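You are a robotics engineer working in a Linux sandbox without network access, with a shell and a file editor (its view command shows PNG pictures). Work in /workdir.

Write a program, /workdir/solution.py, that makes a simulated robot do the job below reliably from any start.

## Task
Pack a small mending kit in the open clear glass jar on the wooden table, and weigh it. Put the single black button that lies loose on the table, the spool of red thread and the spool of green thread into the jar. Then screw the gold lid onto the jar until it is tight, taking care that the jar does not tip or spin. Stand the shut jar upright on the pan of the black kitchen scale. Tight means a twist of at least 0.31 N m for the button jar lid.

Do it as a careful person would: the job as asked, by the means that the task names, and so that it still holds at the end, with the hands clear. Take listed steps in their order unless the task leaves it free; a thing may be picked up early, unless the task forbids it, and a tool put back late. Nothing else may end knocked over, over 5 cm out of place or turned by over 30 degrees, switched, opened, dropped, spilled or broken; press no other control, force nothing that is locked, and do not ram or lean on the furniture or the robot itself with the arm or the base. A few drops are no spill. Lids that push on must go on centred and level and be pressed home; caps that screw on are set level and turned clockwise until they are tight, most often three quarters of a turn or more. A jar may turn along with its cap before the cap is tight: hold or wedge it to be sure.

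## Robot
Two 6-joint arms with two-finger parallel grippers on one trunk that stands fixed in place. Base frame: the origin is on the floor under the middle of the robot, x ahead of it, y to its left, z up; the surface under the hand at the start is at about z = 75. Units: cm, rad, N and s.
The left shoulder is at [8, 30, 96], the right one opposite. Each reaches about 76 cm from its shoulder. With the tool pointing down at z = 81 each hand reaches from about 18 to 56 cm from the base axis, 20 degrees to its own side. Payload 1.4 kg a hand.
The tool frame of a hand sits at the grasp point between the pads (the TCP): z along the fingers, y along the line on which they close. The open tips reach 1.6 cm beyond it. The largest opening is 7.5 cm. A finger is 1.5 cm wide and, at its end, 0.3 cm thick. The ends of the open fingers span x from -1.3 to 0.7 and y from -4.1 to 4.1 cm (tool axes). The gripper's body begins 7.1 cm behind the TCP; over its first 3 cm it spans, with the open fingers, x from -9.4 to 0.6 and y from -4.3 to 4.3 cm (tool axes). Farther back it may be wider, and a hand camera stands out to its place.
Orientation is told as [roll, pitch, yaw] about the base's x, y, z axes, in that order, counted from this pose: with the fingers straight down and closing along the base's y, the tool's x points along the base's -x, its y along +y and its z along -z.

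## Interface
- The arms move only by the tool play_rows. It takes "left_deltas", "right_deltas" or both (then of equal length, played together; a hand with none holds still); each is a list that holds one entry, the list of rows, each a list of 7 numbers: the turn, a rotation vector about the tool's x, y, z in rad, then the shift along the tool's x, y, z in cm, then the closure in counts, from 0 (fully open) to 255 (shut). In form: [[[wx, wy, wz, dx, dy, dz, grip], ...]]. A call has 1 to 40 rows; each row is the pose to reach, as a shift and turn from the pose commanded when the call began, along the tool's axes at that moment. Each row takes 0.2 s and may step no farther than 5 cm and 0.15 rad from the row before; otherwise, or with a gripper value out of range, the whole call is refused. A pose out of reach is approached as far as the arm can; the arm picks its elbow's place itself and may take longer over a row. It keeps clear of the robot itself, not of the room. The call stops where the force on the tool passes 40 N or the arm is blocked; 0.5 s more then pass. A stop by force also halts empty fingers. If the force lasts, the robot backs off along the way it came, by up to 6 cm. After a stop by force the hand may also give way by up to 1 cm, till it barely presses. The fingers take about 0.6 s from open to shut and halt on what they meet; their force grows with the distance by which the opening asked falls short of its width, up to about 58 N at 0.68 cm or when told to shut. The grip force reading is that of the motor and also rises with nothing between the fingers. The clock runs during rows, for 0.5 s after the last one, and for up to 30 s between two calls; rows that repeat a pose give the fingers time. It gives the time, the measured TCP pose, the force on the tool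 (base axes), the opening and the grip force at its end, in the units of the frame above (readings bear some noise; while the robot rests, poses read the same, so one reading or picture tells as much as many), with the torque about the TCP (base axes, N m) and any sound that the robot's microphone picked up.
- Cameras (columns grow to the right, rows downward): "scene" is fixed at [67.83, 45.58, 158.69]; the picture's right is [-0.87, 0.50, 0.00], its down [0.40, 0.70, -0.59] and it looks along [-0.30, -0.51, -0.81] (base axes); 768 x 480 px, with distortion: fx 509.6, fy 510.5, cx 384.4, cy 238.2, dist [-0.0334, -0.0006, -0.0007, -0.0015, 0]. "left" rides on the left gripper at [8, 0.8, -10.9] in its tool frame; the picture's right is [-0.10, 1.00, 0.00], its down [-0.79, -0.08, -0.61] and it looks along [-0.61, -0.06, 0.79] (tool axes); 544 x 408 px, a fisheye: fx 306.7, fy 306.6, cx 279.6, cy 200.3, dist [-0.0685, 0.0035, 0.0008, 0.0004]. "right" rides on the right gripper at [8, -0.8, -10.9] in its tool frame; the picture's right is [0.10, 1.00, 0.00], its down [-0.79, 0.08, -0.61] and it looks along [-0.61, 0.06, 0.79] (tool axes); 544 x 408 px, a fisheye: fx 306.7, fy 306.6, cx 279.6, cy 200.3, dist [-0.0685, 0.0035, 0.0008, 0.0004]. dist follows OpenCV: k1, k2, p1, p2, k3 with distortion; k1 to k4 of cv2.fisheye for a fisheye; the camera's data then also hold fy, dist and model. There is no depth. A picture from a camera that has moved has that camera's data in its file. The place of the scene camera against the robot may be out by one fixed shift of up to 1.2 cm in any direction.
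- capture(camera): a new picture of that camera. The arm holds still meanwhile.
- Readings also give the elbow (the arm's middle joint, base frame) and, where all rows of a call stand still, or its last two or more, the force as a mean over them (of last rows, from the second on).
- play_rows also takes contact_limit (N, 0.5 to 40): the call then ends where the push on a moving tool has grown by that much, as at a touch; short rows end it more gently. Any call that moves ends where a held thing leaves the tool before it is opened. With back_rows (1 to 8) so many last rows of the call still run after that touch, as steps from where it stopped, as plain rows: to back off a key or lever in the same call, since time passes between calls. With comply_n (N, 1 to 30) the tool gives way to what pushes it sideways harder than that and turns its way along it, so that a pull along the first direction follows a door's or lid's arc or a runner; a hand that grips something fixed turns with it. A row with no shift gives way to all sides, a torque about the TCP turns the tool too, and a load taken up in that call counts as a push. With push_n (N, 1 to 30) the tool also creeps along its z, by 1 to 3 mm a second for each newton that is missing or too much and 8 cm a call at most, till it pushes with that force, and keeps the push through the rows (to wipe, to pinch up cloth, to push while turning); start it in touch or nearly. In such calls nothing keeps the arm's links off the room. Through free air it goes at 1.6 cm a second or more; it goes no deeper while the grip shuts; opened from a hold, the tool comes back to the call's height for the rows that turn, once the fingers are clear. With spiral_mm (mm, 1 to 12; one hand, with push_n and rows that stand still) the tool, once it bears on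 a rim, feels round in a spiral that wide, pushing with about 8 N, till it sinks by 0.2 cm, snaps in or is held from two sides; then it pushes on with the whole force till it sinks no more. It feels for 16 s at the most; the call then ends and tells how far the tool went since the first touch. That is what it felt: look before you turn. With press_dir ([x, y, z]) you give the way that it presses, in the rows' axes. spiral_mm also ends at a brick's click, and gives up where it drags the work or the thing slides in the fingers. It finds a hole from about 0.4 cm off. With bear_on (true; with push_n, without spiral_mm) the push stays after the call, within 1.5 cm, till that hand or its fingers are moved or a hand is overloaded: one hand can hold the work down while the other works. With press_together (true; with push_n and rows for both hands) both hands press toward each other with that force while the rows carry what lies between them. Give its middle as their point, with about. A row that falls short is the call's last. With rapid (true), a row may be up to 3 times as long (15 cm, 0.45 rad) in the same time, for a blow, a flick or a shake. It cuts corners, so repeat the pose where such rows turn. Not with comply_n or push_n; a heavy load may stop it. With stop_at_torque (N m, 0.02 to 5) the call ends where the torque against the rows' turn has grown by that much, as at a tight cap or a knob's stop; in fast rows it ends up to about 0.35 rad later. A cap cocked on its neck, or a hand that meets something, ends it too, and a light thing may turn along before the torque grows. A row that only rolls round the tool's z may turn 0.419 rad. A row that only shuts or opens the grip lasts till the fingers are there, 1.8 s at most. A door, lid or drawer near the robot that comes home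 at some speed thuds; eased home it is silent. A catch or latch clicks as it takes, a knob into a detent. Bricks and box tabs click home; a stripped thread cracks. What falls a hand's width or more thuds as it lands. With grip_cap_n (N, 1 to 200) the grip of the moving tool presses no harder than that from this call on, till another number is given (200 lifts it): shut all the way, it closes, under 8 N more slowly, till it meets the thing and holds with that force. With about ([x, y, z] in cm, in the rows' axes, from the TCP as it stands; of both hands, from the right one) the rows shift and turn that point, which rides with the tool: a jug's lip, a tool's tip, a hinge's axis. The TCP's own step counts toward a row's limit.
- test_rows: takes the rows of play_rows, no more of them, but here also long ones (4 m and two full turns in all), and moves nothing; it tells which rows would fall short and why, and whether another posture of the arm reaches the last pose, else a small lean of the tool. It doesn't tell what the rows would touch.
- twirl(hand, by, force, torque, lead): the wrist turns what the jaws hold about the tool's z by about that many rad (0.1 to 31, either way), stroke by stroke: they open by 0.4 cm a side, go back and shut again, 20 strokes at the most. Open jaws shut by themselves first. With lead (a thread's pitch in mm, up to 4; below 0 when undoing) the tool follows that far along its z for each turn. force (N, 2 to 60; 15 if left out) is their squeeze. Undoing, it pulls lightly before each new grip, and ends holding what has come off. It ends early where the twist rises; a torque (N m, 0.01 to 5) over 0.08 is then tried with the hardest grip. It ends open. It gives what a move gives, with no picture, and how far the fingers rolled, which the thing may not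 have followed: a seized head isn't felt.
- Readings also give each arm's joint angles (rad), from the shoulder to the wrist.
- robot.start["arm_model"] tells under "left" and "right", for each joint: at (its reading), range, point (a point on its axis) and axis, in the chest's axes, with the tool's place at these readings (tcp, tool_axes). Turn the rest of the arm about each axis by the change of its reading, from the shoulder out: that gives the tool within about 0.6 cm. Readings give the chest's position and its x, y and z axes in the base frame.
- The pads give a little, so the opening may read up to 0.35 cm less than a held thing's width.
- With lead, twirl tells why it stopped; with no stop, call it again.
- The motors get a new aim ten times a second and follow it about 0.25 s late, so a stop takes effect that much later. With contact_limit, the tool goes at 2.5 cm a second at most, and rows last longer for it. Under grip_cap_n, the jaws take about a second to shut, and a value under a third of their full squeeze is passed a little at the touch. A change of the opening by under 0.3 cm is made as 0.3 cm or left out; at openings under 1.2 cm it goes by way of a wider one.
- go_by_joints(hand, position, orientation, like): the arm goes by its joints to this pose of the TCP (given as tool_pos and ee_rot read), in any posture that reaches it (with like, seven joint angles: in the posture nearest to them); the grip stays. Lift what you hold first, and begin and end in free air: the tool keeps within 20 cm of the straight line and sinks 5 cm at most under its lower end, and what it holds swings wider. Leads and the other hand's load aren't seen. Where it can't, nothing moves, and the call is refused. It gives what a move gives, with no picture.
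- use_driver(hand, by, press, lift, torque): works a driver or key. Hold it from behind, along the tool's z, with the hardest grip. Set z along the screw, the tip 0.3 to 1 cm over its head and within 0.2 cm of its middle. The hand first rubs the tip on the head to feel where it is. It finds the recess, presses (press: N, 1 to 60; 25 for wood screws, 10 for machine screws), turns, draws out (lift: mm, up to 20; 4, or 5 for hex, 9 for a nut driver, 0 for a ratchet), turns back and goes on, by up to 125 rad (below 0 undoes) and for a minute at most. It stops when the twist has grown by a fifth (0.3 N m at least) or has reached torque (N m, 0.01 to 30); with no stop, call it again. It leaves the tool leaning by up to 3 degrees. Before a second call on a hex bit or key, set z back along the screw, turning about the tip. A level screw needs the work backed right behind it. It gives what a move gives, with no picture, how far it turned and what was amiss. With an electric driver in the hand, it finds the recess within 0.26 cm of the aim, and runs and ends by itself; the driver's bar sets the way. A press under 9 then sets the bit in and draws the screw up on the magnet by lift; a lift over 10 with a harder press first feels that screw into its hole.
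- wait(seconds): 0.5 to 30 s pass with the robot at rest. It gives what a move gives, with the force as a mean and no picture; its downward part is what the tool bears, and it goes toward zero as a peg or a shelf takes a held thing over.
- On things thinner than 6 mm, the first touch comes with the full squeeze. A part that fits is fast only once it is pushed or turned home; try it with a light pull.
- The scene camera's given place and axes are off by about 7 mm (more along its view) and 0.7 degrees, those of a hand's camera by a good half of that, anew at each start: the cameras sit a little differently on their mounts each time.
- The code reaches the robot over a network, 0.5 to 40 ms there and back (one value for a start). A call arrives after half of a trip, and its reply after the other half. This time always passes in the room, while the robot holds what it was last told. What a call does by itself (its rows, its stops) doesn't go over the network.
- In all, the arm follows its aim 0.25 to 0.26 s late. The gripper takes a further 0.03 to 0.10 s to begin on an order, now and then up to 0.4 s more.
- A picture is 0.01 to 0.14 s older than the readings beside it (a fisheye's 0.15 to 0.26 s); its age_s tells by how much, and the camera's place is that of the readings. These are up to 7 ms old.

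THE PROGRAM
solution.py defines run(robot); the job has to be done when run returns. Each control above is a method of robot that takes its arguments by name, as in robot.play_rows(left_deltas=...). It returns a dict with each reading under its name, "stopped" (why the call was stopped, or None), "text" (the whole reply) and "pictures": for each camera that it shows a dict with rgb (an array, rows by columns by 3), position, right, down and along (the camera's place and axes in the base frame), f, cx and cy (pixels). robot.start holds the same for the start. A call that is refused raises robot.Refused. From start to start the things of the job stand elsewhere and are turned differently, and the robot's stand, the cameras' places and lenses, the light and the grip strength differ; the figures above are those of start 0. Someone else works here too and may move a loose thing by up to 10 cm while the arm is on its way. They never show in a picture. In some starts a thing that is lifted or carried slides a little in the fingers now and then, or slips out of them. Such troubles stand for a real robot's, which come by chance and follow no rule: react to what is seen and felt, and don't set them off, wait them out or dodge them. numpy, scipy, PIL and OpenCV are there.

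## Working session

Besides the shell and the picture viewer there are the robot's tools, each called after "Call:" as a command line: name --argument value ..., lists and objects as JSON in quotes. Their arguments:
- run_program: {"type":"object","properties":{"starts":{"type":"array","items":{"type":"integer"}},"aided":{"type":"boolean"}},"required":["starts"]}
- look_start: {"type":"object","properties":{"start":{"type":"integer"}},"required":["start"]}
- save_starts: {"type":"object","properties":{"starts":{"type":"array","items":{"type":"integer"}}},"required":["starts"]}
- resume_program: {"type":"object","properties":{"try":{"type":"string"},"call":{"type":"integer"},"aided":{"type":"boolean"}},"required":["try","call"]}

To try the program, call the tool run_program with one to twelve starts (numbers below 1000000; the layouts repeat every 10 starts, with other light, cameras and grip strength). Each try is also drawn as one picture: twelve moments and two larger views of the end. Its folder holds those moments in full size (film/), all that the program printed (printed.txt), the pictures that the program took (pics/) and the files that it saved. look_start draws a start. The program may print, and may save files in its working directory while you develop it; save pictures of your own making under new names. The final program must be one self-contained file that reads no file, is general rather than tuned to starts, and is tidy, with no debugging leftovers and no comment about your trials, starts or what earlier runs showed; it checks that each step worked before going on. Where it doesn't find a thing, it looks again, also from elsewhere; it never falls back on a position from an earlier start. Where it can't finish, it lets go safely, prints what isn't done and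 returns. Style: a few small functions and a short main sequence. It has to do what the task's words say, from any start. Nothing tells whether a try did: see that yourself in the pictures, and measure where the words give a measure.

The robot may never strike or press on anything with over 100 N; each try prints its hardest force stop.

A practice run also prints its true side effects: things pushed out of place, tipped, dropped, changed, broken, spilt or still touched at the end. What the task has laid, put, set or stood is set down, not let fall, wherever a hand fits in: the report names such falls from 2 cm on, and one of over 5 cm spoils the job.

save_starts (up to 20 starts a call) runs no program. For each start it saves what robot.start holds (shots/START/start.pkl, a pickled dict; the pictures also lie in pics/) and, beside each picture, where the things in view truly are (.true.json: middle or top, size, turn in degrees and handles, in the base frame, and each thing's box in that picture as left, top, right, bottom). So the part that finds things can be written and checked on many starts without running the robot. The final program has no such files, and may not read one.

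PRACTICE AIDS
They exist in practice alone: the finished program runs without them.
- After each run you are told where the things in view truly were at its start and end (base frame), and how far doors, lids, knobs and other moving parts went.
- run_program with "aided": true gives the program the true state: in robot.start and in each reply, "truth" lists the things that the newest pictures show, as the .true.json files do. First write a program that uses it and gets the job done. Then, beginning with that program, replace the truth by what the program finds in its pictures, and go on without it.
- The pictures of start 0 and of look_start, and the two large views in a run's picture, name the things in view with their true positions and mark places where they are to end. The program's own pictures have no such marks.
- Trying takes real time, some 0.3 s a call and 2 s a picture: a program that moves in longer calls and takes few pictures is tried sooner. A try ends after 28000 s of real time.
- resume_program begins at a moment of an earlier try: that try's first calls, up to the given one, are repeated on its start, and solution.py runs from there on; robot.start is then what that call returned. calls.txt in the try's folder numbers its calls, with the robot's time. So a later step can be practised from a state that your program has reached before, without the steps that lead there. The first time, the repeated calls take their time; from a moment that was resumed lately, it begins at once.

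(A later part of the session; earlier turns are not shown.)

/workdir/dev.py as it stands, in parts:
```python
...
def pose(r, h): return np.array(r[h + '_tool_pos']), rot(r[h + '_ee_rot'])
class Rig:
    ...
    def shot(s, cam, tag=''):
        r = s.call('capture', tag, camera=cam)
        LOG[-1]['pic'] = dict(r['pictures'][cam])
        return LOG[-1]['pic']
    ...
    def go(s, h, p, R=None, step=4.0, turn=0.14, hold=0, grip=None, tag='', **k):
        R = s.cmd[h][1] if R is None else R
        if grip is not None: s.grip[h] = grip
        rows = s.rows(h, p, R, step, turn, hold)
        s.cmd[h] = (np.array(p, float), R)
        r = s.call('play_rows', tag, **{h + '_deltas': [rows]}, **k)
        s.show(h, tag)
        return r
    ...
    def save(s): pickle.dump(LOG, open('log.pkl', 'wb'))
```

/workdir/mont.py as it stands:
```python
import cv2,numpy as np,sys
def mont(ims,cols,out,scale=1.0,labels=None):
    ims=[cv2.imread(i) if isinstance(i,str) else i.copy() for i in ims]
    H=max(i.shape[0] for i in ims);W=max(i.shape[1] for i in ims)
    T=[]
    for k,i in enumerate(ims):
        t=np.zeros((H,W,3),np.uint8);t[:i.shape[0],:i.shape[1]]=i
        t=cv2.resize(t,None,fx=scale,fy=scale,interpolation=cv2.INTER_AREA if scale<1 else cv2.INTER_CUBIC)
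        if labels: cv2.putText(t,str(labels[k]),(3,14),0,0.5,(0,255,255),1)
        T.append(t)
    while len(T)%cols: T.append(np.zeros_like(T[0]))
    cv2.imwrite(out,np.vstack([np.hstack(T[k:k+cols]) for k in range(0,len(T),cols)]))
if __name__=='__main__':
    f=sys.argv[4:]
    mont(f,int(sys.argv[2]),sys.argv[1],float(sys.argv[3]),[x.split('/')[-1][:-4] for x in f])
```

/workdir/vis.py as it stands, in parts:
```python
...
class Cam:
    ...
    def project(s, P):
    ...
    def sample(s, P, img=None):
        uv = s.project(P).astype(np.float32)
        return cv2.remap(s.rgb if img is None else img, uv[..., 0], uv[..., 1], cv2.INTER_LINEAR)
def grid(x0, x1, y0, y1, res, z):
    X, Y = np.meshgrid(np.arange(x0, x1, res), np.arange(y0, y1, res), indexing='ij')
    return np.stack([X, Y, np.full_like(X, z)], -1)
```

View /workdir/v/a.png

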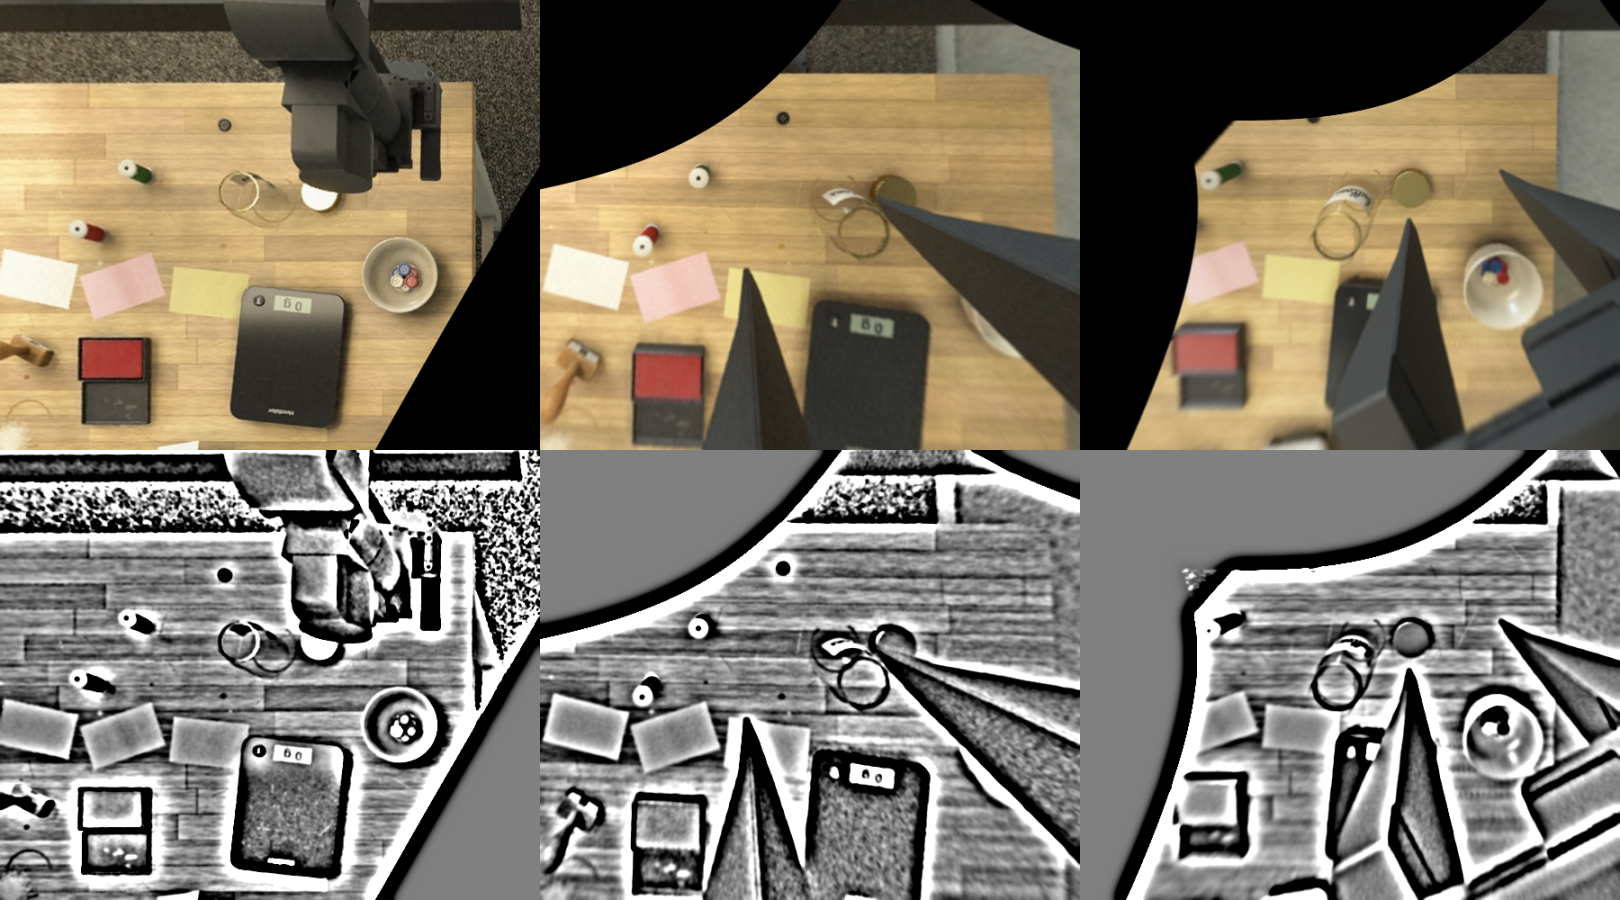

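```bash
cd /workdir; cat >> vis.py <<'E'
TABLE = 75.0
def blur(a, s): return cv2.GaussianBlur(a, (0, 0), s)
def logs(rgb):
    l = np.log(rgb.astype(np.float32) + 4)
    return np.dstack([l.mean(-1), l[..., 0] - l[..., 2], l[..., 1] - (l[..., 0] + l[..., 2]) / 2])
def wood_mask(cam):
    l = blur(logs(cam.rgb), 1.0)
    top = cam.sample(grid(25, 55, -35, 25, 0.5, TABLE), l).reshape(-1, 3)
    top = top[(top[:, 0] > 3.7) & (top[:, 1] > 0.25)]
    w = np.median(top, 0)
    m = (abs(l[..., 0] - w[0]) < 0.6) & (abs(l[..., 1] - w[1]) < 0.22) & (abs(l[..., 2] - w[2]) < 0.07)
    m[[0, -1]] = False; m[:, [0, -1]] = False
    return cv2.erode(m.astype(np.float32), np.ones((5, 5)))
def grain(cam, G, fine):
    if not hasattr(cam, 'gm'): cam.gm = np.dstack([logs(cam.rgb)[..., 0], wood_mask(cam)])
    o = cam.sample(G, cam.gm); m = (o[..., 1] > 0.99).astype(np.float32); g = o[..., 0] * m
    b = blur(g, fine) / (blur(m, fine) + 1e-6) - blur(g, 4 * fine) / (blur(m, 4 * fine) + 1e-6)
    b *= m
    return m * b / np.sqrt(blur(b * b, 8) / (blur(m, 8) + 1e-6) + 0.005 ** 2), m
def register(cam, ref, verbose=False):
    c = cam.p + cam.R[:, 2] * (TABLE - cam.p[2]) / cam.R[2, 2] * 0.4
    box = (c[0] - 24, c[0] + 24, c[1] - 24, c[1] + 24)
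    G = grid(*box, 0.25, TABLE)
    a, ma = grain(cam, G, 1.2); b, mb = grain(ref, G, 1.2)
    n = 16
    sc = cv2.matchTemplate(np.pad(b, n), a, cv2.TM_CCORR)
    i, j = np.unravel_index(sc.argmax(), sc.shape)
    cam.p[:2] += 0.25 * np.array([i - n, j - n])
    for res, its in ((0.5, 8), (0.28, 8), (0.16, 6)):
        G = grid(*box, res, TABLE)
        b, mb = grain(ref, G, 1.0)
        for _ in range(its):
            a, ma = grain(cam, G, 1.0)
            m = cv2.erode(ma * mb, np.ones((3, 3)))
            gx, gy = np.gradient((a + b) / 2, res)
            w = m / (0.15 + blur((a - b) ** 2 * m, 3) / (blur(m, 3) + 1e-6)) ** 2
            k = m > 0; d = G[k] - cam.p
            g = np.column_stack([gx[k], gy[k], -(gx[k] * d[:, 0] + gy[k] * d[:, 1]) / d[:, 2]])
            J = np.hstack([g, np.cross(d, g)]); Jw = J * w[k][:, None]
            x = 1.5 * np.linalg.solve(Jw.T @ J + np.diag([1, 1, 1, 400, 400, 400]) * 10, Jw.T @ (a - b)[k])
            cam.p += x[:3]; cam.R = Rot.from_rotvec(x[3:]).as_matrix() @ cam.R
            score = (a * b)[k].sum() / np.sqrt((a * a)[k].sum() * (b * b)[k].sum())
            if verbose: print(res, np.round(x, 3), score)
    return score, k.sum() * res * res
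E
cat > t1.py <<'E'
from vis import *
import time,sys
from dev import pose
L=pickle.load(open(sys.argv[1]+'/log.pkl','rb'))
ref=Cam([l['pic'] for l in L if 'pic' in l and l['args']['camera']=='scene'][-1])
np.set_printoptions(suppress=True,linewidth=200,precision=2)
for l in L:
    if 'pic' not in l: last=l['r']; continue
    h=l['args']['camera']
    if h=='scene': continue
    c=Cam(l['pic']); p0,R0=c.p.copy(),c.R.copy(); t=time.time()
    s=register(c,ref)
    tp,tR=pose(last,h); dR=c.R@R0.T; tt=c.p+dR@(tp-p0)
    print(h,tp,np.array(last[h+'_joint angles'])[[0,1,3,4,5,6]],'dtcp',tt-tp,'drot',np.degrees(Rot.from_matrix(dR).as_rotvec()),np.round(s,2),round(time.time()-t,1))
E
python3 t1.py runs/002_start0
```

```text
right [ 35.89 -19.87  99.6 ] [0.29 0.35 1.36 1.45 1.57 0.29] dtcp [ 1.74 -1.59 -1.49] drot [-0.68  2.57  0.69] [   0.86 1119.21] 0.1
right [36.17 -9.78 99.9 ] [0.58 0.53 1.07 1.51 1.57 0.08] dtcp [ 2.11 -1.88 -1.57] drot [-1.61  2.09  0.55] [   0.85 1038.41] 0.1
right [40.92 -9.45 97.29] [0.53 0.7  0.9  1.49 1.57 0.03] dtcp [ 1.66 -1.85 -1.74] drot [-1.83  2.69  0.81] [  0.84 977.51] 0.1
right [ 32.38 -14.1   93.76] [0.54 0.32 1.62 1.21 1.57 0.04] dtcp [ 2.01 -1.87 -1.56] drot [-1.58  2.31  0.63] [   0.85 1042.51] 0.1
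right [ 32.24 -13.97  93.86] [0.43 0.24 1.72 1.18 1.57 0.92] dtcp [ 1.57 -1.86 -1.64] drot [-1.45  2.35  0.97] [   0.84 1020.93] 0.1
right [ 32.48 -14.05  93.77] [ 0.63  0.28  1.67  1.19  1.57 -0.66] dtcp [ 2.02 -1.72 -1.63] drot [-1.47  2.14  0.66] [  0.87 798.34] 0.1
right [ 24.52 -14.01  93.82] [0.68 0.07 1.92 1.15 1.57 0.18] dtcp [ 2.2  -1.97 -1.57] drot [-2.07  2.09  0.65] [  0.86 878.64] 0.1
right [ 32.32 -22.18  88.1 ] [0.25 0.24 1.96 0.94 1.57 0.24] dtcp [ 1.8  -1.48 -1.41] drot [-0.6   2.41  0.97] [   0.86 1013.71] 0.1
right [ 32.59 -22.04  92.77] [0.21 0.55 1.46 1.51 1.49 0.19] dtcp [ 1.55 -1.33 -1.1 ] drot [-0.2   2.27  0.69] [  0.89 924.93] 0.1
right [ 36.3  -22.13  93.31] [ 0.32 -0.24  2.32  0.41  1.77  0.26] dtcp [ 1.9  -1.08 -2.61] drot [-2.55 -0.38 -0.35] [   0.34 1002.42] 0.1
right [ 31.75 -34.26  98.83] [-0.15  0.04  1.74  1.27  1.56 -0.15] dtcp [ 1.83 -0.7  -1.56] drot [0.79 2.51 0.85] [   0.9  1085.26] 0.1
right [ 31.75 -34.23  98.8 ] [-0.14  0.05  1.74  1.28  1.56 -0.14] dtcp [ 1.84 -0.75 -1.53] drot [0.82 2.48 0.84] [   0.9 1126.6] 0.1
right [ 31.75 -34.24  98.8 ] [-0.15  0.05  1.74  1.28  1.55 -0.15] dtcp [ 1.85 -0.73 -1.53] drot [0.82 2.46 0.87] [   0.9  1115.72] 0.1
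right [ 31.75 -34.23  98.8 ] [-0.15  0.05  1.74  1.28  1.55 -0.15] dtcp [ 1.88 -0.72 -1.5 ] drot [0.8  2.53 0.86] [   0.9  1070.49] 0.1
left [35.98 19.9  99.71] [0.29 0.35 1.35 1.46 1.57 0.28] dtcp [ 0.84 -1.11  0.51] drot [ 0.35 -1.52  0.3 ] [  0.85 923.93] 0.1
left [35.96 10.28 99.93] [0.57 0.53 1.07 1.53 1.57 0.08] dtcp [ 0.95 -1.07  0.35] drot [ 0.46 -1.76  0.45] [   0.83 1060.38] 0.1
left [41.13 10.07 96.77] [0.51 0.74 0.85 1.53 1.57 0.02] dtcp [ 0.88 -1.12  0.42] drot [ 0.59 -1.68  0.27] [  0.83 974.34] 0.1
left [33.42 14.27 93.28] [0.52 0.35 1.59 1.2  1.57 0.02] dtcp [ 1.08 -0.89  0.43] drot [ 0.5  -1.66  0.5 ] [  0.87 972.26] 0.1
left [33.37 14.1  93.32] [0.41 0.28 1.69 1.17 1.57 0.91] dtcp [ 0.85 -1.37  0.5 ] drot [ 0.27 -1.36  0.11] [  0.78 900.33] 0.1
left [33.51 14.12 93.22] [ 0.61  0.31  1.65  1.18  1.57 -0.68] dtcp [ 1.42 -0.79  0.46] drot [ 0.31 -1.8   0.54] [  0.83 757.43] 0.1
left [25.45 14.06 93.29] [0.66 0.1  1.9  1.13 1.57 0.15] dtcp [ 1.15 -1.02  0.38] drot [ 0.5  -1.61  0.5 ] [  0.87 805.43] 0.1
left [33.08 22.25 87.58] [0.24 0.28 1.93 0.93 1.57 0.24] dtcp [ 0.91 -1.01  0.56] drot [ 0.29 -1.54  0.24] [  0.86 732.65] 0.1
left [33.26 22.08 92.49] [0.21 0.59 1.42 1.53 1.49 0.19] dtcp [ 1.3  -1.14  0.38] drot [ 0.38 -1.96  0.07] [  0.88 679.27] 0.1
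left [37.42 22.11 92.72] [ 0.3  -0.19  2.31  0.36  1.75  0.25] dtcp [ 0.37 -0.97  0.42] drot [-0.03 -1.26  0.36] [  0.69 607.82] 0.1
left [32.73 34.2  98.2 ] [-0.14  0.07  1.73  1.25  1.56 -0.14] dtcp [ 0.71 -1.02  0.51] drot [ 0.19 -1.58  0.21] [  0.89 587.42] 0.1
left [32.72 34.19 98.18] [-0.14  0.07  1.73  1.25  1.55 -0.14] dtcp [ 0.7  -0.97  0.48] drot [ 0.07 -1.61  0.2 ] [  0.88 582.14] 0.1
left [32.72 34.18 98.18] [-0.14  0.07  1.73  1.25  1.55 -0.14] dtcp [ 0.69 -0.97  0.48] drot [ 0.06 -1.62  0.24] [  0.88 603.93] 0.1
left [32.72 34.18 98.18] [-0.14  0.07  1.73  1.25  1.55 -0.14] dtcp [ 0.7  -0.98  0.49] drot [ 0.09 -1.6   0.25] [  0.9  586.44] 0.1
```

```bash
cd /workdir; cat > kin.py <<'E'
import numpy as np, pickle
from scipy.spatial.transform import Rotation as Rot
from scipy.optimize import least_squares
J6=[0,1,3,4,5,6]
class Arm:
    def __init__(s, m):
        s.at=np.array(m['at'])[J6]; s.pt=np.array(m['point'])[J6]+[0,0,96]; s.ax=np.array(m['axis'])[J6]; s.ax/=np.linalg.norm(s.ax,axis=1,keepdims=True)
        s.tcp=np.array(m['tcp'])+[0,0,96]; u,_,vt=np.linalg.svd(np.array(m['tool_axes']).T); s.R=u@vt; s.rng=np.array(m['range'])[J6]
    def frames(s,q):
        R=np.eye(3);t=np.zeros(3);out=[]
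        for i in range(6):
            Ri=Rot.from_rotvec(s.ax[i]*(q[i]-s.at[i])).as_matrix()
            t=t+R@(s.pt[i]-Ri@s.pt[i]);R=R@Ri;out.append((R,t))
        return out
    def fk(s,q):
        R,t=s.frames(q)[-1]
        return R@s.tcp+t,R@s.R
    def ik(s,p,R,q0=None):
        def f(q):
            a,b=s.fk(q); return np.r_[a-p,20*Rot.from_matrix(b@R.T).as_rotvec()]
        r=least_squares(f,s.at if q0 is None else np.clip(q0,s.rng[:,0]+.03,s.rng[:,1]-.03),bounds=(s.rng[:,0]+.02,s.rng[:,1]-.02))
        return r.x,np.linalg.norm(r.fun)
_m=pickle.load(open('/workdir/shots/0/start.pkl','rb'))['arm_model']
ARM={h:Arm(_m[h]) for h in _m}
DOWN=np.diag([-1.,1,-1])
def tool(az,tilt=0.,roll=0.):
    return Rot.from_euler('ZY',[az,-tilt],degrees=True).as_matrix()@DOWN@Rot.from_euler('z',roll,degrees=True).as_matrix()
E
python3 - <<'E'
from kin import *
np.set_printoptions(suppress=True,precision=2,linewidth=200)
print(tool(0,60)[:,2])
for h,p,R in [('left',[42,8,94],tool(-75,70)),('left',[42,8,94],tool(-90,70)),('right',[42,-10,86],tool(0)),('right',[42,-10,86],tool(90)),('right',[42,-10,86],tool(-60))]:
    print(h,ARM[h].ik(np.array(p),R))
E
cat dev.py > solution.py; cat >> solution.py <<'E'
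def tool(az,tilt=0.,roll=0.):
    return Rot.from_euler('ZY',[az,-tilt],degrees=True).as_matrix()@DOWN@Rot.from_euler('z',roll,degrees=True).as_matrix()
def run(robot):
    g = Rig(robot)
    g.go('left', [36, 32, 96], tool(0,20))
    g.go('left', [28, 45, 96], tool(30,20))
    g.go('right', [30, -36, 96], tool(0,20))
    g.shot('scene')
    g.go('left', [42, 16, 96], tool(-75,60),hold=2)
    g.shot('left')
    g.go('left', [42, 10, 96], tool(-75,65),hold=2)
    for az in (15,105,60,-30):
        g.go('right', [44, -10, 90], tool(az),hold=2)
        g.shot('left'); g.shot('right')
    g.go('right', [44, -10, 90], tool(105),grip=170,hold=4)
    g.shot('left'); g.shot('right')
    g.save()
E
```

```text
[ 0.87  0.   -0.5 ]
left (array([ 0.25,  0.17,  2.22, -0.18,  0.61, -0.54]), np.float64(6.613280107231518e-13))
left (array([ 0.22,  0.32,  1.93,  0.36,  0.41, -1.  ]), np.float64(3.4979797009684926e-14))
right (array([0.46, 0.77, 1.24, 1.13, 1.57, 0.46]), np.float64(2.1504576522908893e-14))
right (array([ 0.6 ,  0.7 ,  1.36,  1.08,  1.57, -0.98]), np.float64(2.3821847853803404e-13))
right (array([0.4 , 0.62, 1.49, 1.03, 1.57, 1.45]), np.float64(3.6694449922028357e-14))
```

Call:
run_program --starts '[0]'

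```text
start 0: the program ran to its end; ended at 25 s after 22 calls; force stops 0; side effects: none; picture: runs/003_start0/film.png
truly, at the start (base frame, cm): button middle [29.3, -6.5, 75.2], turned 44.0 degrees; button jar middle [43.1, 1.0, 79.9], turned -104.0 degrees; thread spool middle [47.7, -27.2, 77.1], turned 169.0 degrees; thread spool middle [38.0, -19.4, 77.1], turned -147.0 degrees; kitchen scale pan top [69.8, 4.8, 76.8], turned -96.0 degrees; button middle [53.7, 24.0, 76.6], turned 116.0 degrees; button middle [54.3, 25.1, 76.2], turned 5.0 degrees; button middle [53.7, 24.0, 75.9], turned 180.0 degrees; button dish middle [55.0, 24.0, 77.1], turned -180.0 degrees; button middle [54.3, 22.9, 76.2], turned -69.0 degrees; button middle [55.7, 25.1, 76.6], turned 79.0 degrees; button middle [55.7, 22.9, 76.6], turned 42.0 degrees; button middle [56.3, 24.0, 76.2], turned -32.0 degrees; blank card middle [55.0, -38.0, 75.0], turned -102.0 degrees; blank card middle [56.2, -23.5, 75.0], turned -71.0 degrees; button jar lid middle [41.0, 10.0, 75.7], turned -180.0 degrees
truly, at the end (base frame, cm): button middle [29.3, -6.5, 75.2], turned 44.0 degrees; button jar middle [43.1, 1.0, 79.9], turned -104.0 degrees; thread spool middle [47.7, -27.2, 77.1], turned 169.0 degrees; thread spool middle [38.0, -19.4, 77.1], turned -147.0 degrees; kitchen scale pan top [69.8, 4.8, 76.8], turned -96.0 degrees; blank card middle [57.4, -9.0, 75.0], turned -96.0 degrees; button jar lid middle [41.0, 10.0, 75.7], turned -180.0 degrees; kitchen scale tare button middle [58.9, 0.4, 76.9], slid to -0.0 (shut 0.0, open 0.2); blank card middle [56.2, -23.5, 75.0], turned -71.0 degrees; button middle [54.3, 22.9, 76.2], turned -69.0 degrees; button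 middle [53.7, 24.0, 76.6], turned 116.0 degrees; button middle [55.7, 22.9, 76.6], turned 42.0 degrees; button dish middle [55.0, 24.0, 77.1], turned -180.0 degrees; button middle [54.3, 25.1, 76.2], turned 5.0 degrees; button middle [56.3, 24.0, 76.2], turned -32.0 degrees; button middle [55.7, 25.1, 76.6], turned 79.0 degrees
truly, parts that move: kitchen scale tare button slides from 0 (shut) to 2 (open) mm: -0 at the start, -0 to -0 on the way, -0 at the end
 left t=1.1 pos=[36.06 32.03 95.86] err=[ 0.06  0.03 -0.14] rerr=[0.3 0.2 0.4] F=[4.3, 0.1, 1.5] T=[-0.04, 0.1, 0.03] w=7.5 ff=0.1 stop=None
 left t=2.5 pos=[28.13 45.18 95.96] err=[ 0.13  0.18 -0.04] rerr=[0.6 0.1 0.3] F=[3.8, 2.4, 2.5] T=[0.06, 0.0, 0.04] w=7.5 ff=0.0 stop=None
 right t=3.8 pos=[ 30.01 -35.92  95.95] err=[ 0.01  0.08 -0.05] rerr=[-0.4  0.1  0.1] F=[3.9, 0.9, 1.7] T=[-0.05, 0.07, -0.1] w=7.5 ff=0.0 stop=None
 left t=7.5 pos=[41.81 16.08 95.87] err=[-0.19  0.08 -0.13] rerr=[0.3 0.4 0.7] F=[-4.0, -1.0, -1.4] T=[0.04, 0.07, 0.04] w=7.5 ff=0.1 stop=None
 left t=8.8 pos=[42.11 10.03 96.31] err=[0.11 0.03 0.31] rerr=[-0.2 -0.3 -0.2] F=[0.7, 0.4, 1.1] T=[0.01, 0.03, 0.02] w=7.5 ff=0.1 stop=None
 right t=11.4 pos=[ 43.95 -10.29  90.2 ] err=[-0.05 -0.29  0.2 ] rerr=[-0.2 -0.5  0.3] F=[-7.0, -4.1, -2.8] T=[0.02, -0.07, 0.02] w=7.5 ff=0.0 stop=None
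 right t=14.7 pos=[ 44.01 -10.18  89.58] err=[ 0.01 -0.18 -0.42] rerr=[-0.3  0.6 -0.6] F=[5.0, 3.3, 0.0] T=[-0.02, 0.07, -0.04] w=7.5 ff=0.1 stop=None
 right t=16.9 pos=[43.86 -9.8  90.21] err=[-0.14  0.2   0.21] rerr=[ 0.2 -0.3  0.7] F=[-6.4, -3.3, -0.8] T=[0.04, -0.03, 0.01] w=7.5 ff=0.0 stop=None
 right t=20.2 pos=[43.88 -9.82 89.54] err=[-0.12  0.18 -0.46] rerr=[-0.4  0.8  0.7] F=[6.4, 3.4, 0.4] T=[-0.02, 0.06, 0.01] w=7.5 ff=0.1 stop=None
 right t=25.0 pos=[ 43.99 -10.12  89.47] err=[-0.01 -0.12 -0.53] rerr=[-0.5  0.7 -0.7] F=[4.0, 0.9, 0.4] T=[0.01, 0.02, -0.01] w=2.49 ff=0.0 stop=None
```

```bash
cd /workdir; cat > t2.py <<'E'
from vis import *
from mont import mont
from dev import pose
L=pickle.load(open('runs/003_start0/log.pkl','rb'))
ref=Cam([l['pic'] for l in L if 'pic' in l][0])
np.set_printoptions(suppress=True,linewidth=200,precision=2)
out=[]
for i,l in enumerate(L):
    if 'pic' not in l: last=l['r']; continue
    if l['args']['camera']!='right': continue
    cr=Cam(l['pic']); p0,R0=cr.p.copy(),cr.R.copy(); s=register(cr,ref)
    tp,tR=pose(last,'right'); dR=cr.R@R0.T; tp=cr.p+dR@(tp-p0); tR=dR@tR
    cl=Cam(L[i-1]['pic'])
    # approximate left correction from the earlier probe
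    lp,lR=pose(last,'left'); dL=Rot.from_rotvec(np.radians([0.3,-1.6,0.3])).as_matrix(); cl.p=lp+[0.8,-1.1,0.45]+dL@(cl.p-lp); cl.R=dL@cl.R
    v=tR.T@(cl.p-tp); print(s,'viewer in tool frame',v)
    ax=0 if abs(v[1])>abs(v[0]) else 1
    a,z=np.meshgrid(np.arange(-15,11,0.04) if ax==0 else np.arange(-13,13,0.04),np.arange(-21,4,0.04))
    P=np.zeros(a.shape+(3,));P[...,ax]=a;P[...,2]=z
    if ax==0: P[...,1]=np.sign(v[1])*4.0
    im=cl.sample(P@tR.T+tp)[...,::-1]; im=np.clip(255*(im/255.)**0.6,0,255).astype('uint8')
    for k in range(-20,20,2):
        u=int((k-a[0,0])/0.04); w=int((k+21)/0.04)
        col=(0,0,255) if k==0 else (0,200,0)
        cv2.line(im,(u,0),(u,700),col,1); cv2.line(im,(0,w),(700,w),col,1); cv2.putText(im,str(k),(u+2,620),0,0.4,(255,0,0)); cv2.putText(im,str(k),(2,w-2),0,0.4,(255,0,0))
    out.append(im)
mont([out[0],out[1],out[2],out[4]],2,'v/a.png',1)
E
python3 t2.py
```

```text
(np.float32(0.82536495), np.float64(828.6976)) viewer in tool frame [-3.78 34.48 -6.18]
(np.float32(0.8362831), np.float64(916.1728)) viewer in tool frame [-34.15  -2.98  -6.83]
(np.float32(0.8472551), np.float64(981.2992)) viewer in tool frame [-26.57  20.82  -6.  ]
(np.float32(0.8542244), np.float64(852.8128)) viewer in tool frame [20.81 26.87 -7.08]
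(np.float32(0.85307646), np.float64(902.2464)) viewer in tool frame [-34.01  -2.96  -7.11]
```

View /workdir/v/a.png

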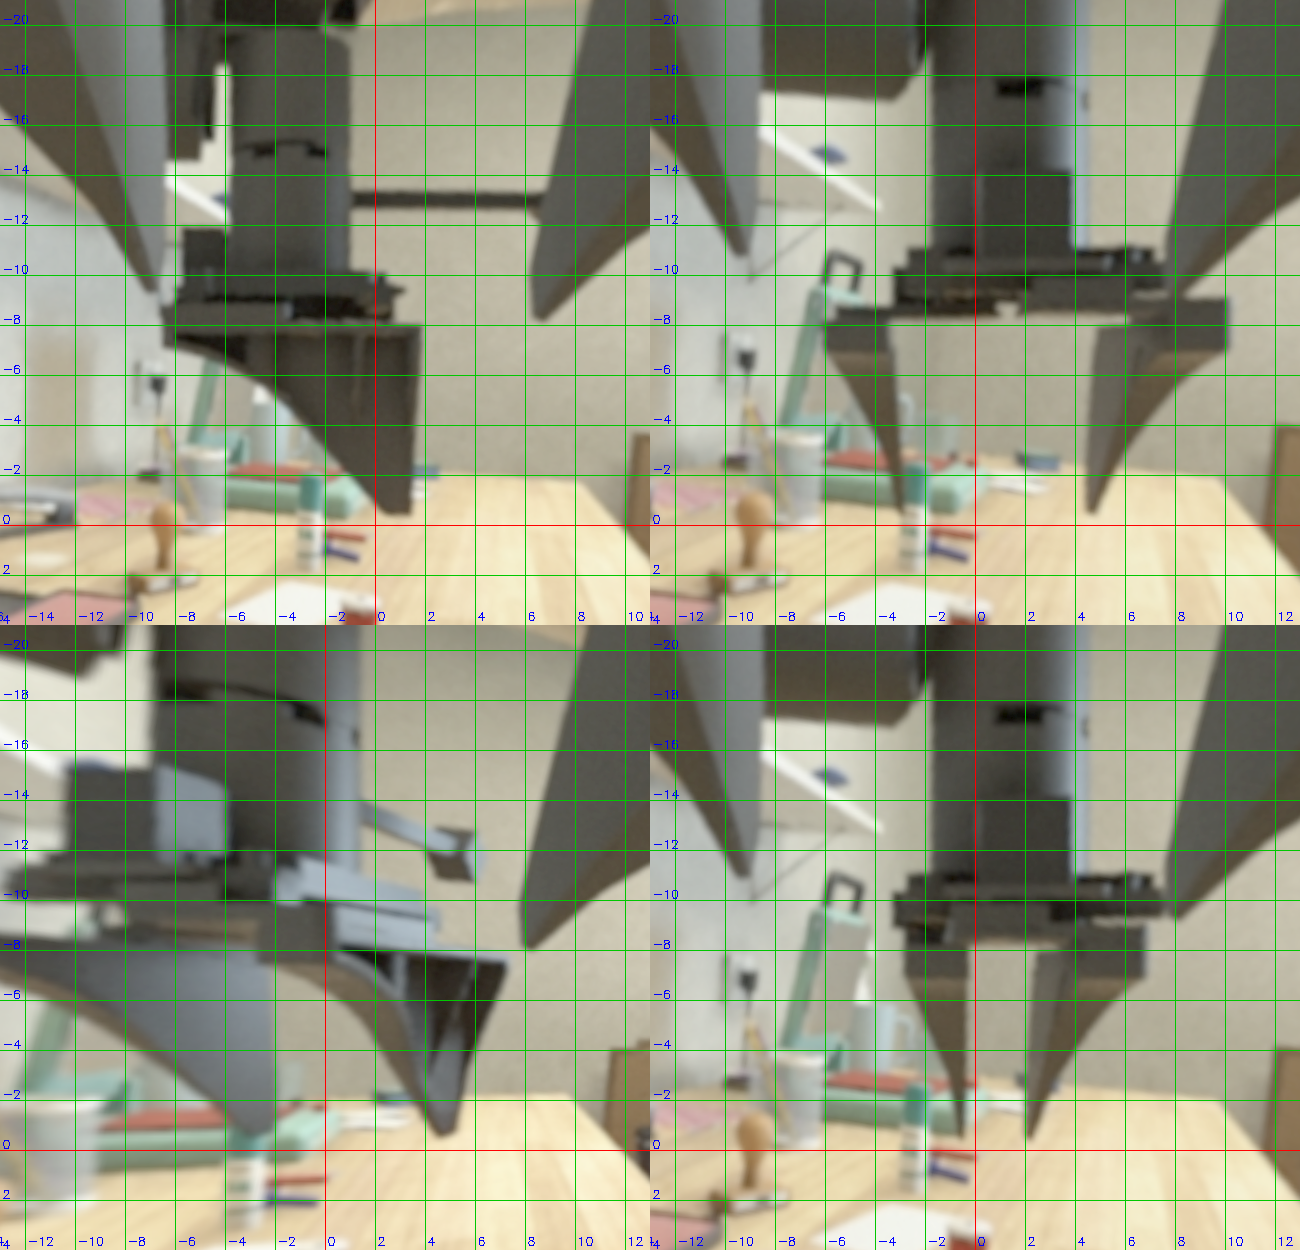

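```bash
cd /workdir; cat > geo.py <<'E'
from kin import *
from scipy.spatial import cKDTree
def box(x0,x1,y0,y1,z0,z1,d=0.4):
    g=np.meshgrid(*[np.linspace(a,b,max(2,int((b-a)/d)+1)) for a,b in ((x0,x1),(y0,y1),(z0,z1))],indexing='ij')
    P=np.stack(g,-1).reshape(-1,3); k=(P[:,0]==x0)|(P[:,0]==x1)|(P[:,1]==y0)|(P[:,1]==y1)|(P[:,2]==z0)|(P[:,2]==z1)
    return P[k]
def cloud(width,side):
    P=[]
    for z in np.arange(1.6,-6.1,-0.35):
        xl=np.interp(z,[-6,-5.1,-4.3,-2.9,-0.8,1.6],[-9.4,-9.4,-7,-5,-3,-0.8]); xr=np.interp(z,[-6,1.6],[0.8,0.5]); t=min(2.4,0.3+0.32*(1.6-z))
        for s in(-1,1):
            for x in np.linspace(xl,xr,int((xr-xl)/0.35)+2):
                for y in (0,t/2,t): P.append([x,s*(width/2+y),z])
    P=[np.array(P),box(-9.4,0.3,-4.5,4.5,-8.2,-6),box(-9.2,-7,-1.6,1.6,-10.3,-8),box(-1.5,8,side*0.8-.4,side*0.8+.4,-11.6,-10.7),box(7.2,9.8,side*0.8-1.1,side*0.8+1.1,-12.8,-10.2)]
    a,z=np.meshgrid(np.linspace(0,6.28,30),np.arange(-20,-8,0.5)); P.append(np.column_stack([-4.4+2.9*np.cos(a.ravel()),2.9*np.sin(a.ravel()),z.ravel()]))
    return np.vstack(P)
def toolup(az,tilt): return tool(az+180,-tilt)
E
python3 - <<'E'
from geo import *
np.set_printoptions(suppress=True,precision=2,linewidth=200)
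CR=cloud(7.2,-1);CL=cloud(6.9,1)
for up,th in [(1,50),(1,55),(1,60),(1,65),(1,70),(0,60),(0,68)]:
    R=toolup(90,th) if up else tool(90,th)
    P=CR@R.T; z=max(78,75.5-P[:,2].min()); P=P+[0,-0.8,z]; T=cKDTree(P)
    print('up' if up else 'down',th,'tcp z',round(z,1),'clear vs left az(-180..165):',np.array([T.query(CL@tool(a).T+[0,0,85.3])[0].min() for a in range(0,181,10)]).round(1))
for jar in [(43.1,1),(41.3,-12.4),(35.1,6.7),(47.1,-2.9),(35.5,-8.7)]:
    print(jar)
    for az in range(80,171,15):
        R=toolup(az,62); best=min((ARM['right'].ik(np.array([*jar,81.3]),R,q0) for q0 in ([0.3,.8,1.2,1,2.6,1.8],[0.3,.8,1.2,1,.5,-1.8],[0.3,.8,1.2,1,2.6,-1.8],[0.3,.8,1.2,1,.5,1.8])),key=lambda r:r[1])
        print('  ',az,best[0],round(best[1],2))
E
```

```text
up 50 tcp z 79.3 clear vs left az(-180..165): [0.1 0.1 0.3 0.6 1.  1.3 1.3 0.9 0.9 0.9 0.9 0.9 0.8 0.3 0.1 0.1 0.1 0.1 0. ]
up 55 tcp z 80.2 clear vs left az(-180..165): [0.2 0.2 0.7 1.3 1.4 1.5 1.5 0.7 0.5 0.5 0.5 0.6 1.4 1.3 0.7 0.2 0.2 0.1 0. ]
up 60 tcp z 81.0 clear vs left az(-180..165): [0.8 0.8 1.3 1.2 1.1 1.1 1.1 0.3 0.1 0.  0.1 0.4 1.1 1.1 1.1 1.1 0.9 0.8 0.7]
up 65 tcp z 81.7 clear vs left az(-180..165): [1.6 1.3 1.1 0.9 0.7 0.7 0.8 0.4 0.1 0.  0.1 0.4 0.8 0.7 0.7 0.9 1.1 1.3 1.6]
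up 70 tcp z 82.5 clear vs left az(-180..165): [1.4 1.1 0.8 0.6 0.4 0.3 0.4 0.3 0.1 0.1 0.  0.3 0.4 0.3 0.4 0.6 0.8 1.1 1.4]
down 60 tcp z 78.9 clear vs left az(-180..165): [0.1 0.  0.  0.  0.  0.  0.1 0.  0.  0.1 0.  0.  0.1 0.  0.  0.  0.  0.  0.1]
down 68 tcp z 80.8 clear vs left az(-180..165): [0.1 0.  0.  0.  0.  0.  0.  0.  0.1 0.1 0.1 0.  0.  0.  0.  0.  0.  0.  0.1]
(43.1, 1)
   80 [ 0.32  0.87  1.86 -0.    0.61  2.04] 5.18
   95 [0.35 0.92 1.8  0.01 0.55 2.04] 0.56
   110 [0.34 1.1  1.36 0.69 0.49 1.56] 0.0
   125 [0.35 1.49 0.57 1.52 0.55 1.07] 0.13
   140 [0.38 1.45 0.62 1.52 0.63 0.96] 4.05
   155 [0.42 1.4  0.66 1.52 0.73 0.84] 7.73
   170 [0.46 1.36 0.7  1.52 0.87 0.7 ] 11.08
(41.3, -12.4)
   80 [ 0.03  0.75  2.24 -0.21  0.53  1.99] 0.0
   95 [0.03 0.89 1.85 0.52 0.49 1.44] 0.0
   110 [0.05 1.1  1.42 1.14 0.57 0.98] 0.0
   125 [0.09 1.28 1.05 1.52 0.69 0.72] 0.74
   140 [0.14 1.26 1.04 1.52 0.81 0.64] 4.01
   155 [0.19 1.24 1.04 1.52 0.94 0.54] 6.96
   170 [0.25 1.21 1.03 1.52 1.09 0.41] 9.43
(35.1, 6.7)
   80 [ 0.48  0.8   1.99 -0.08  0.65  2.04] 8.54
   95 [ 0.52  0.85  1.93 -0.05  0.59  2.04] 3.94
   110 [0.54 0.91 1.82 0.07 0.52 1.96] 0.0
   125 [0.54 1.12 1.33 0.83 0.49 1.41] 0.0
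   140 [0.55 1.44 0.68 1.52 0.57 1.  ] 0.51
   155 [0.59 1.4  0.71 1.52 0.66 0.89] 4.33
   170 [0.62 1.37 0.74 1.52 0.78 0.78] 7.89
(47.1, -2.9)
   80 [0.22 0.91 1.78 0.04 0.58 2.04] 3.3
   95 [0.24 1.   1.61 0.26 0.51 1.89] 0.0
   110 [0.24 1.27 1.01 1.07 0.5  1.34] 0.0
   125 [0.26 1.49 0.54 1.52 0.57 1.06] 2.16
   140 [0.29 1.45 0.6  1.52 0.66 0.94] 6.02
   155 [0.32 1.4  0.64 1.52 0.78 0.81] 9.6
   170 [0.37 1.36 0.68 1.52 0.92 0.65] 12.79
(35.5, -8.7)
   80 [ 0.14  0.67  2.44 -0.38  0.56  2.04] 1.7
   95 [0.15 0.74 2.2  0.08 0.49 1.7 ] 0.0
   110 [0.16 0.91 1.82 0.76 0.52 1.18] 0.0
   125 [0.19 1.1  1.44 1.25 0.63 0.81] 0.0
   140 [0.24 1.23 1.17 1.52 0.77 0.62] 1.01
   155 [0.3  1.21 1.15 1.52 0.89 0.54] 4.0
   170 [0.37 1.19 1.14 1.52 1.03 0.44] 6.62
```

```bash
cd /workdir; cat > t3.py <<'E'
from vis import *
from mont import mont
from dev import pose
T=[]
for i in (0,1,2,3,4,5):
    s=pickle.load(open(f'shots/{i}/start.pkl','rb'))
    for h in('left','right'):
        c=Cam(s['pictures'][h]); p,R=pose(s,h)
        for sg in(-1,1):
            uv=c.project(np.array([[0.5,sg*3.75,1.6],[-0.8,sg*3.75,1.6],[0.5,sg*4.05,1.6],[0.6,sg*3.75,-1]])@R.T+p)
            u,v=uv[0].astype(int)
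            im=cv2.resize(c.rgb[v-24:v+48,u-24:u+24,::-1],None,fx=4,fy=4,interpolation=cv2.INTER_CUBIC)
            im=np.clip(255*(im/255.)**0.6,0,255).astype('uint8')
            for q in uv: cv2.circle(im,tuple(((q-[u-24,v-24]+.5)*4).astype(int)),2,(0,0,255),-1)
            T.append(im)
mont(T,8,'v/a.png')
E
python3 t3.py
```

```text
(no output)
```

View /workdir/v/a.png

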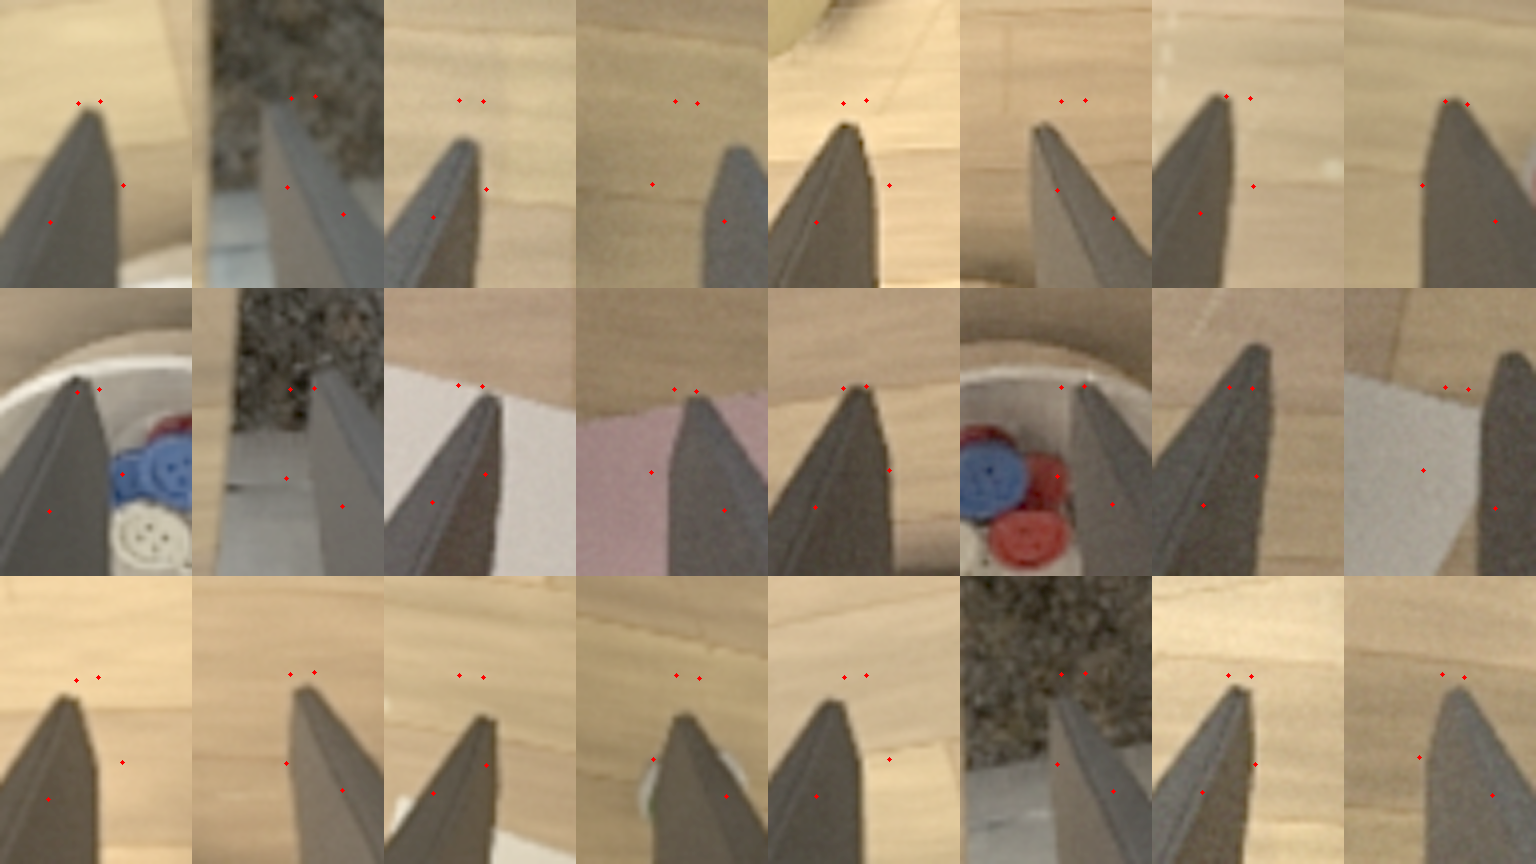

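```bash
cd /workdir; cat > collect.py <<'E'
from_vis = None
DOWN = np.diag([-1.0, 1.0, -1.0])
LOG = []
def tool(az,tilt=0.,roll=0.):
    return Rot.from_euler('ZY',[az,-tilt],degrees=True).as_matrix()@DOWN@Rot.from_euler('z',roll,degrees=True).as_matrix()
class Hand:
    def __init__(s, robot, name):
        s.robot, s.name, s.r, s.grip = robot, name, robot.start, 0
    def read(s): return np.array(s.r[s.name + '_tool_pos']), Rot.from_euler('xyz', s.r[s.name + '_ee_rot']).as_matrix() @ DOWN
    def move(s, p, R, hold=1):
        p0, R0 = s.read()
        d = R0.T @ (np.array(p, float) - p0); w = Rot.from_matrix(R0.T @ R).as_rotvec()
        n = max(1, int(np.ceil(max(np.linalg.norm(d) / 4, np.linalg.norm(w) / 0.14))))
        rows = [[*map(float, w * min(1, i / n)), *map(float, d * min(1, i / n)), s.grip] for i in range(1, n + 1 + hold)]
        s.r = s.robot.play_rows(**{s.name + '_deltas': [rows]})
        x = [t for t in s.r['text'].split('\n') if not t.startswith(('left', 'right_', 'right j', 'chest', 't:', 'truth')) or 'reach' in t]
        if x or s.r['stopped']: print(s.name, p, x, s.r['stopped'])
    def shot(s, tag, cam=None):
        cam = cam or s.name
        r = s.robot.capture(camera=cam)
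        LOG.append(dict(tag=tag, cam=cam, pic=dict(r['pictures'][cam]), r={k: v for k, v in s.r.items() if k not in ('pictures', 'truth')}, truth=r.get('truth')))
        return r
def run(robot):
    L, R = Hand(robot, 'left'), Hand(robot, 'right')
    L.move([22, 37, 99], tool(10, 20)); R.move([22, -37, 99], tool(-10, 20))
    T = R.shot('scene', 'scene')['truth']
    T = T['things'] if isinstance(T, dict) else T
    T = T + [t for t in (robot.start['truth']['things'] if isinstance(robot.start['truth'], dict) else robot.start['truth'])]
    def az(h, p): return np.degrees(np.arctan2(p[1] - (30 if h is L else -30), p[0] - 6))
    def hover(h, p, z, back, tag, daz=0):
        a = az(h, p); u = np.array([np.cos(np.radians(a + daz)), np.sin(np.radians(a + daz))])
        q = np.array(p[:2]) + u * back
        if np.hypot(*(h.read()[0][:2] - q)) > 6:
            h.move([*h.read()[0][:2], 91], h.read()[1]); h.move([*q, 91], tool(a + daz))
        h.move([*q, z], tool(a + daz)); h.shot(tag)
    jar = [t for t in T if t['name'] == 'button jar'][0]['centre']
    R.move([36, -20, 98], tool(15)); R.shot('survey')
    R.move([46, -14, 93], tool(20)); R.shot('survey')
    seen = []
    for t in T:
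        if t['name'] in ('button', 'thread spool') and t['centre'][1] < 15 and t['centre'] not in seen:
            seen.append(t['centre']); hover(R, t['centre'], 88.5, 0, t['name'])
    hover(R, jar, 91, 0, 'jar'); hover(R, jar, 88, 0, 'jar')
    R.move([30, -33, 95], tool(0, 10))
    L.move([36, 18, 98], tool(-20)); L.shot('survey')
    lid = [t for t in T if t['name'] == 'button jar lid'][0]['centre']
    hover(L, lid, 88.5, 0, 'lid')
    hover(L, jar, 90, 0, 'jar'); hover(L, jar, 88, 0, 'jar', -60)
    L.move([56, 15, 94], tool(-15, 15)); L.shot('scale')
    L.shot('scene2', 'scene')
    pickle.dump(LOG, open('log.pkl', 'wb'))
E
cat vis.py collect.py > solution.py
```

```text
(no output)
```

Call:
run_program --starts '[1]' --aided true

```text
start 1: the program ran to its end; ended at 38 s after 39 calls; force stops 0; side effects: none; picture: runs/004_start1/film.png
truly, at the start (base frame, cm): button middle [28.6, -16.9, 75.2], turned 157.0 degrees; button jar middle [40.7, 0.9, 79.9], turned 133.0 degrees; thread spool middle [47.1, -18.0, 77.1], turned 128.0 degrees; thread spool middle [29.6, -23.9, 77.1], turned 110.0 degrees; kitchen scale pan top [69.8, 14.8, 76.8], turned -96.0 degrees; button jar lid middle [41.0, 20.0, 75.7], turned -180.0 degrees; button middle [53.7, 34.0, 76.6], turned 116.0 degrees; button middle [53.7, 34.0, 75.9], turned 180.0 degrees; button middle [54.3, 32.9, 76.2], turned -69.0 degrees; button dish middle [55.0, 34.0, 77.1], turned -180.0 degrees; button middle [54.3, 35.1, 76.2], turned 5.0 degrees; button middle [55.7, 32.9, 76.6], turned 42.0 degrees; blank card middle [55.0, -28.0, 75.0], turned -102.0 degrees; button middle [55.7, 35.1, 76.6], turned 79.0 degrees; button middle [56.3, 34.0, 76.2], turned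 -32.0 degrees; glue stick middle [57.0, -40.0, 79.8], turned -180.0 degrees
truly, at the end (base frame, cm): button middle [28.6, -16.9, 75.2], turned 157.0 degrees; button jar middle [40.7, 0.9, 79.9], turned 133.0 degrees; thread spool middle [47.1, -18.0, 77.1], turned 128.0 degrees; thread spool middle [29.6, -23.9, 77.1], turned 110.0 degrees; kitchen scale pan top [69.8, 14.8, 76.8], turned -96.0 degrees; kitchen scale tare button middle [58.9, 10.4, 76.9], slid to -0.0 (shut 0.0, open 0.2); blank card middle [57.4, 1.0, 75.0], turned -96.0 degrees; button jar lid middle [41.0, 20.0, 75.7], turned -180.0 degrees; kitchen scale middle [68.0, 15.0, 75.9], turned -96.0 degrees; button middle [55.7, 32.9, 76.6], turned 42.0 degrees; button middle [54.3, 32.9, 76.2], turned -69.0 degrees; button middle [55.7, 32.9, 75.9], turned -143.0 degrees; button dish middle [55.0, 34.0, 77.1], turned -180.0 degrees; button middle [53.7, 34.0, 76.6], turned 116.0 degrees; button middle [56.3, 34.0, 76.2], turned -32.0 degrees; button middle [53.7, 34.0, 75.9], turned 180.0 degrees
truly, parts that move: kitchen scale tare button slides from 0 (shut) to 2 (open) mm: -0 at the start, -0 to -0 on the way, -0 at the end
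right [np.float64(40.7), np.float64(0.9), 91] ['right hand out of reach, approached as far as the arm can: row 7 (row 7: joint 4 at its end (1 is at the shoulder); short by 2.1 cm and 0.035 rad)'] None
right [np.float64(40.7), np.float64(0.9), 91] ['right hand out of reach, approached as far as the arm can: row 1 (row 1: joint 4 at its end (1 is at the shoulder); short by 1.4 cm and 0.07 rad)'] None
left [np.float64(40.7), np.float64(0.9), 91] ['left hand out of reach, approached as far as the arm can: row 5 (row 5: joint 4 at its end (1 is at the shoulder); short by 0.9 cm and 0.017 rad)'] None
left [56, 15, 94] ['left hand out of reach, approached as far as the arm can: row 9 (row 9: joint 4 at its end (1 is at the shoulder); short by 0.6 cm and 0.035 rad)'] None
```

```bash
cd /workdir; python3 - <<'E'
import pickle
from mont import mont
L=pickle.load(open('runs/004_start1/log.pkl','rb'))
mont([l['pic']['rgb'][...,::-1] for l in L[1:-1]],4,'v/a.png',0.72,[l['tag'] for l in L[1:-1]])
import cv2,numpy as np
a=L[0]['pic']['rgb'][...,::-1]; b=cv2.resize(L[7]['pic']['rgb'][20:260,130:430,::-1],None,fx=2,fy=2,interpolation=cv2.INTER_CUBIC)
cv2.imwrite('v/b.png',np.hstack([a,b]))
E
```

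```text
(no output)
```

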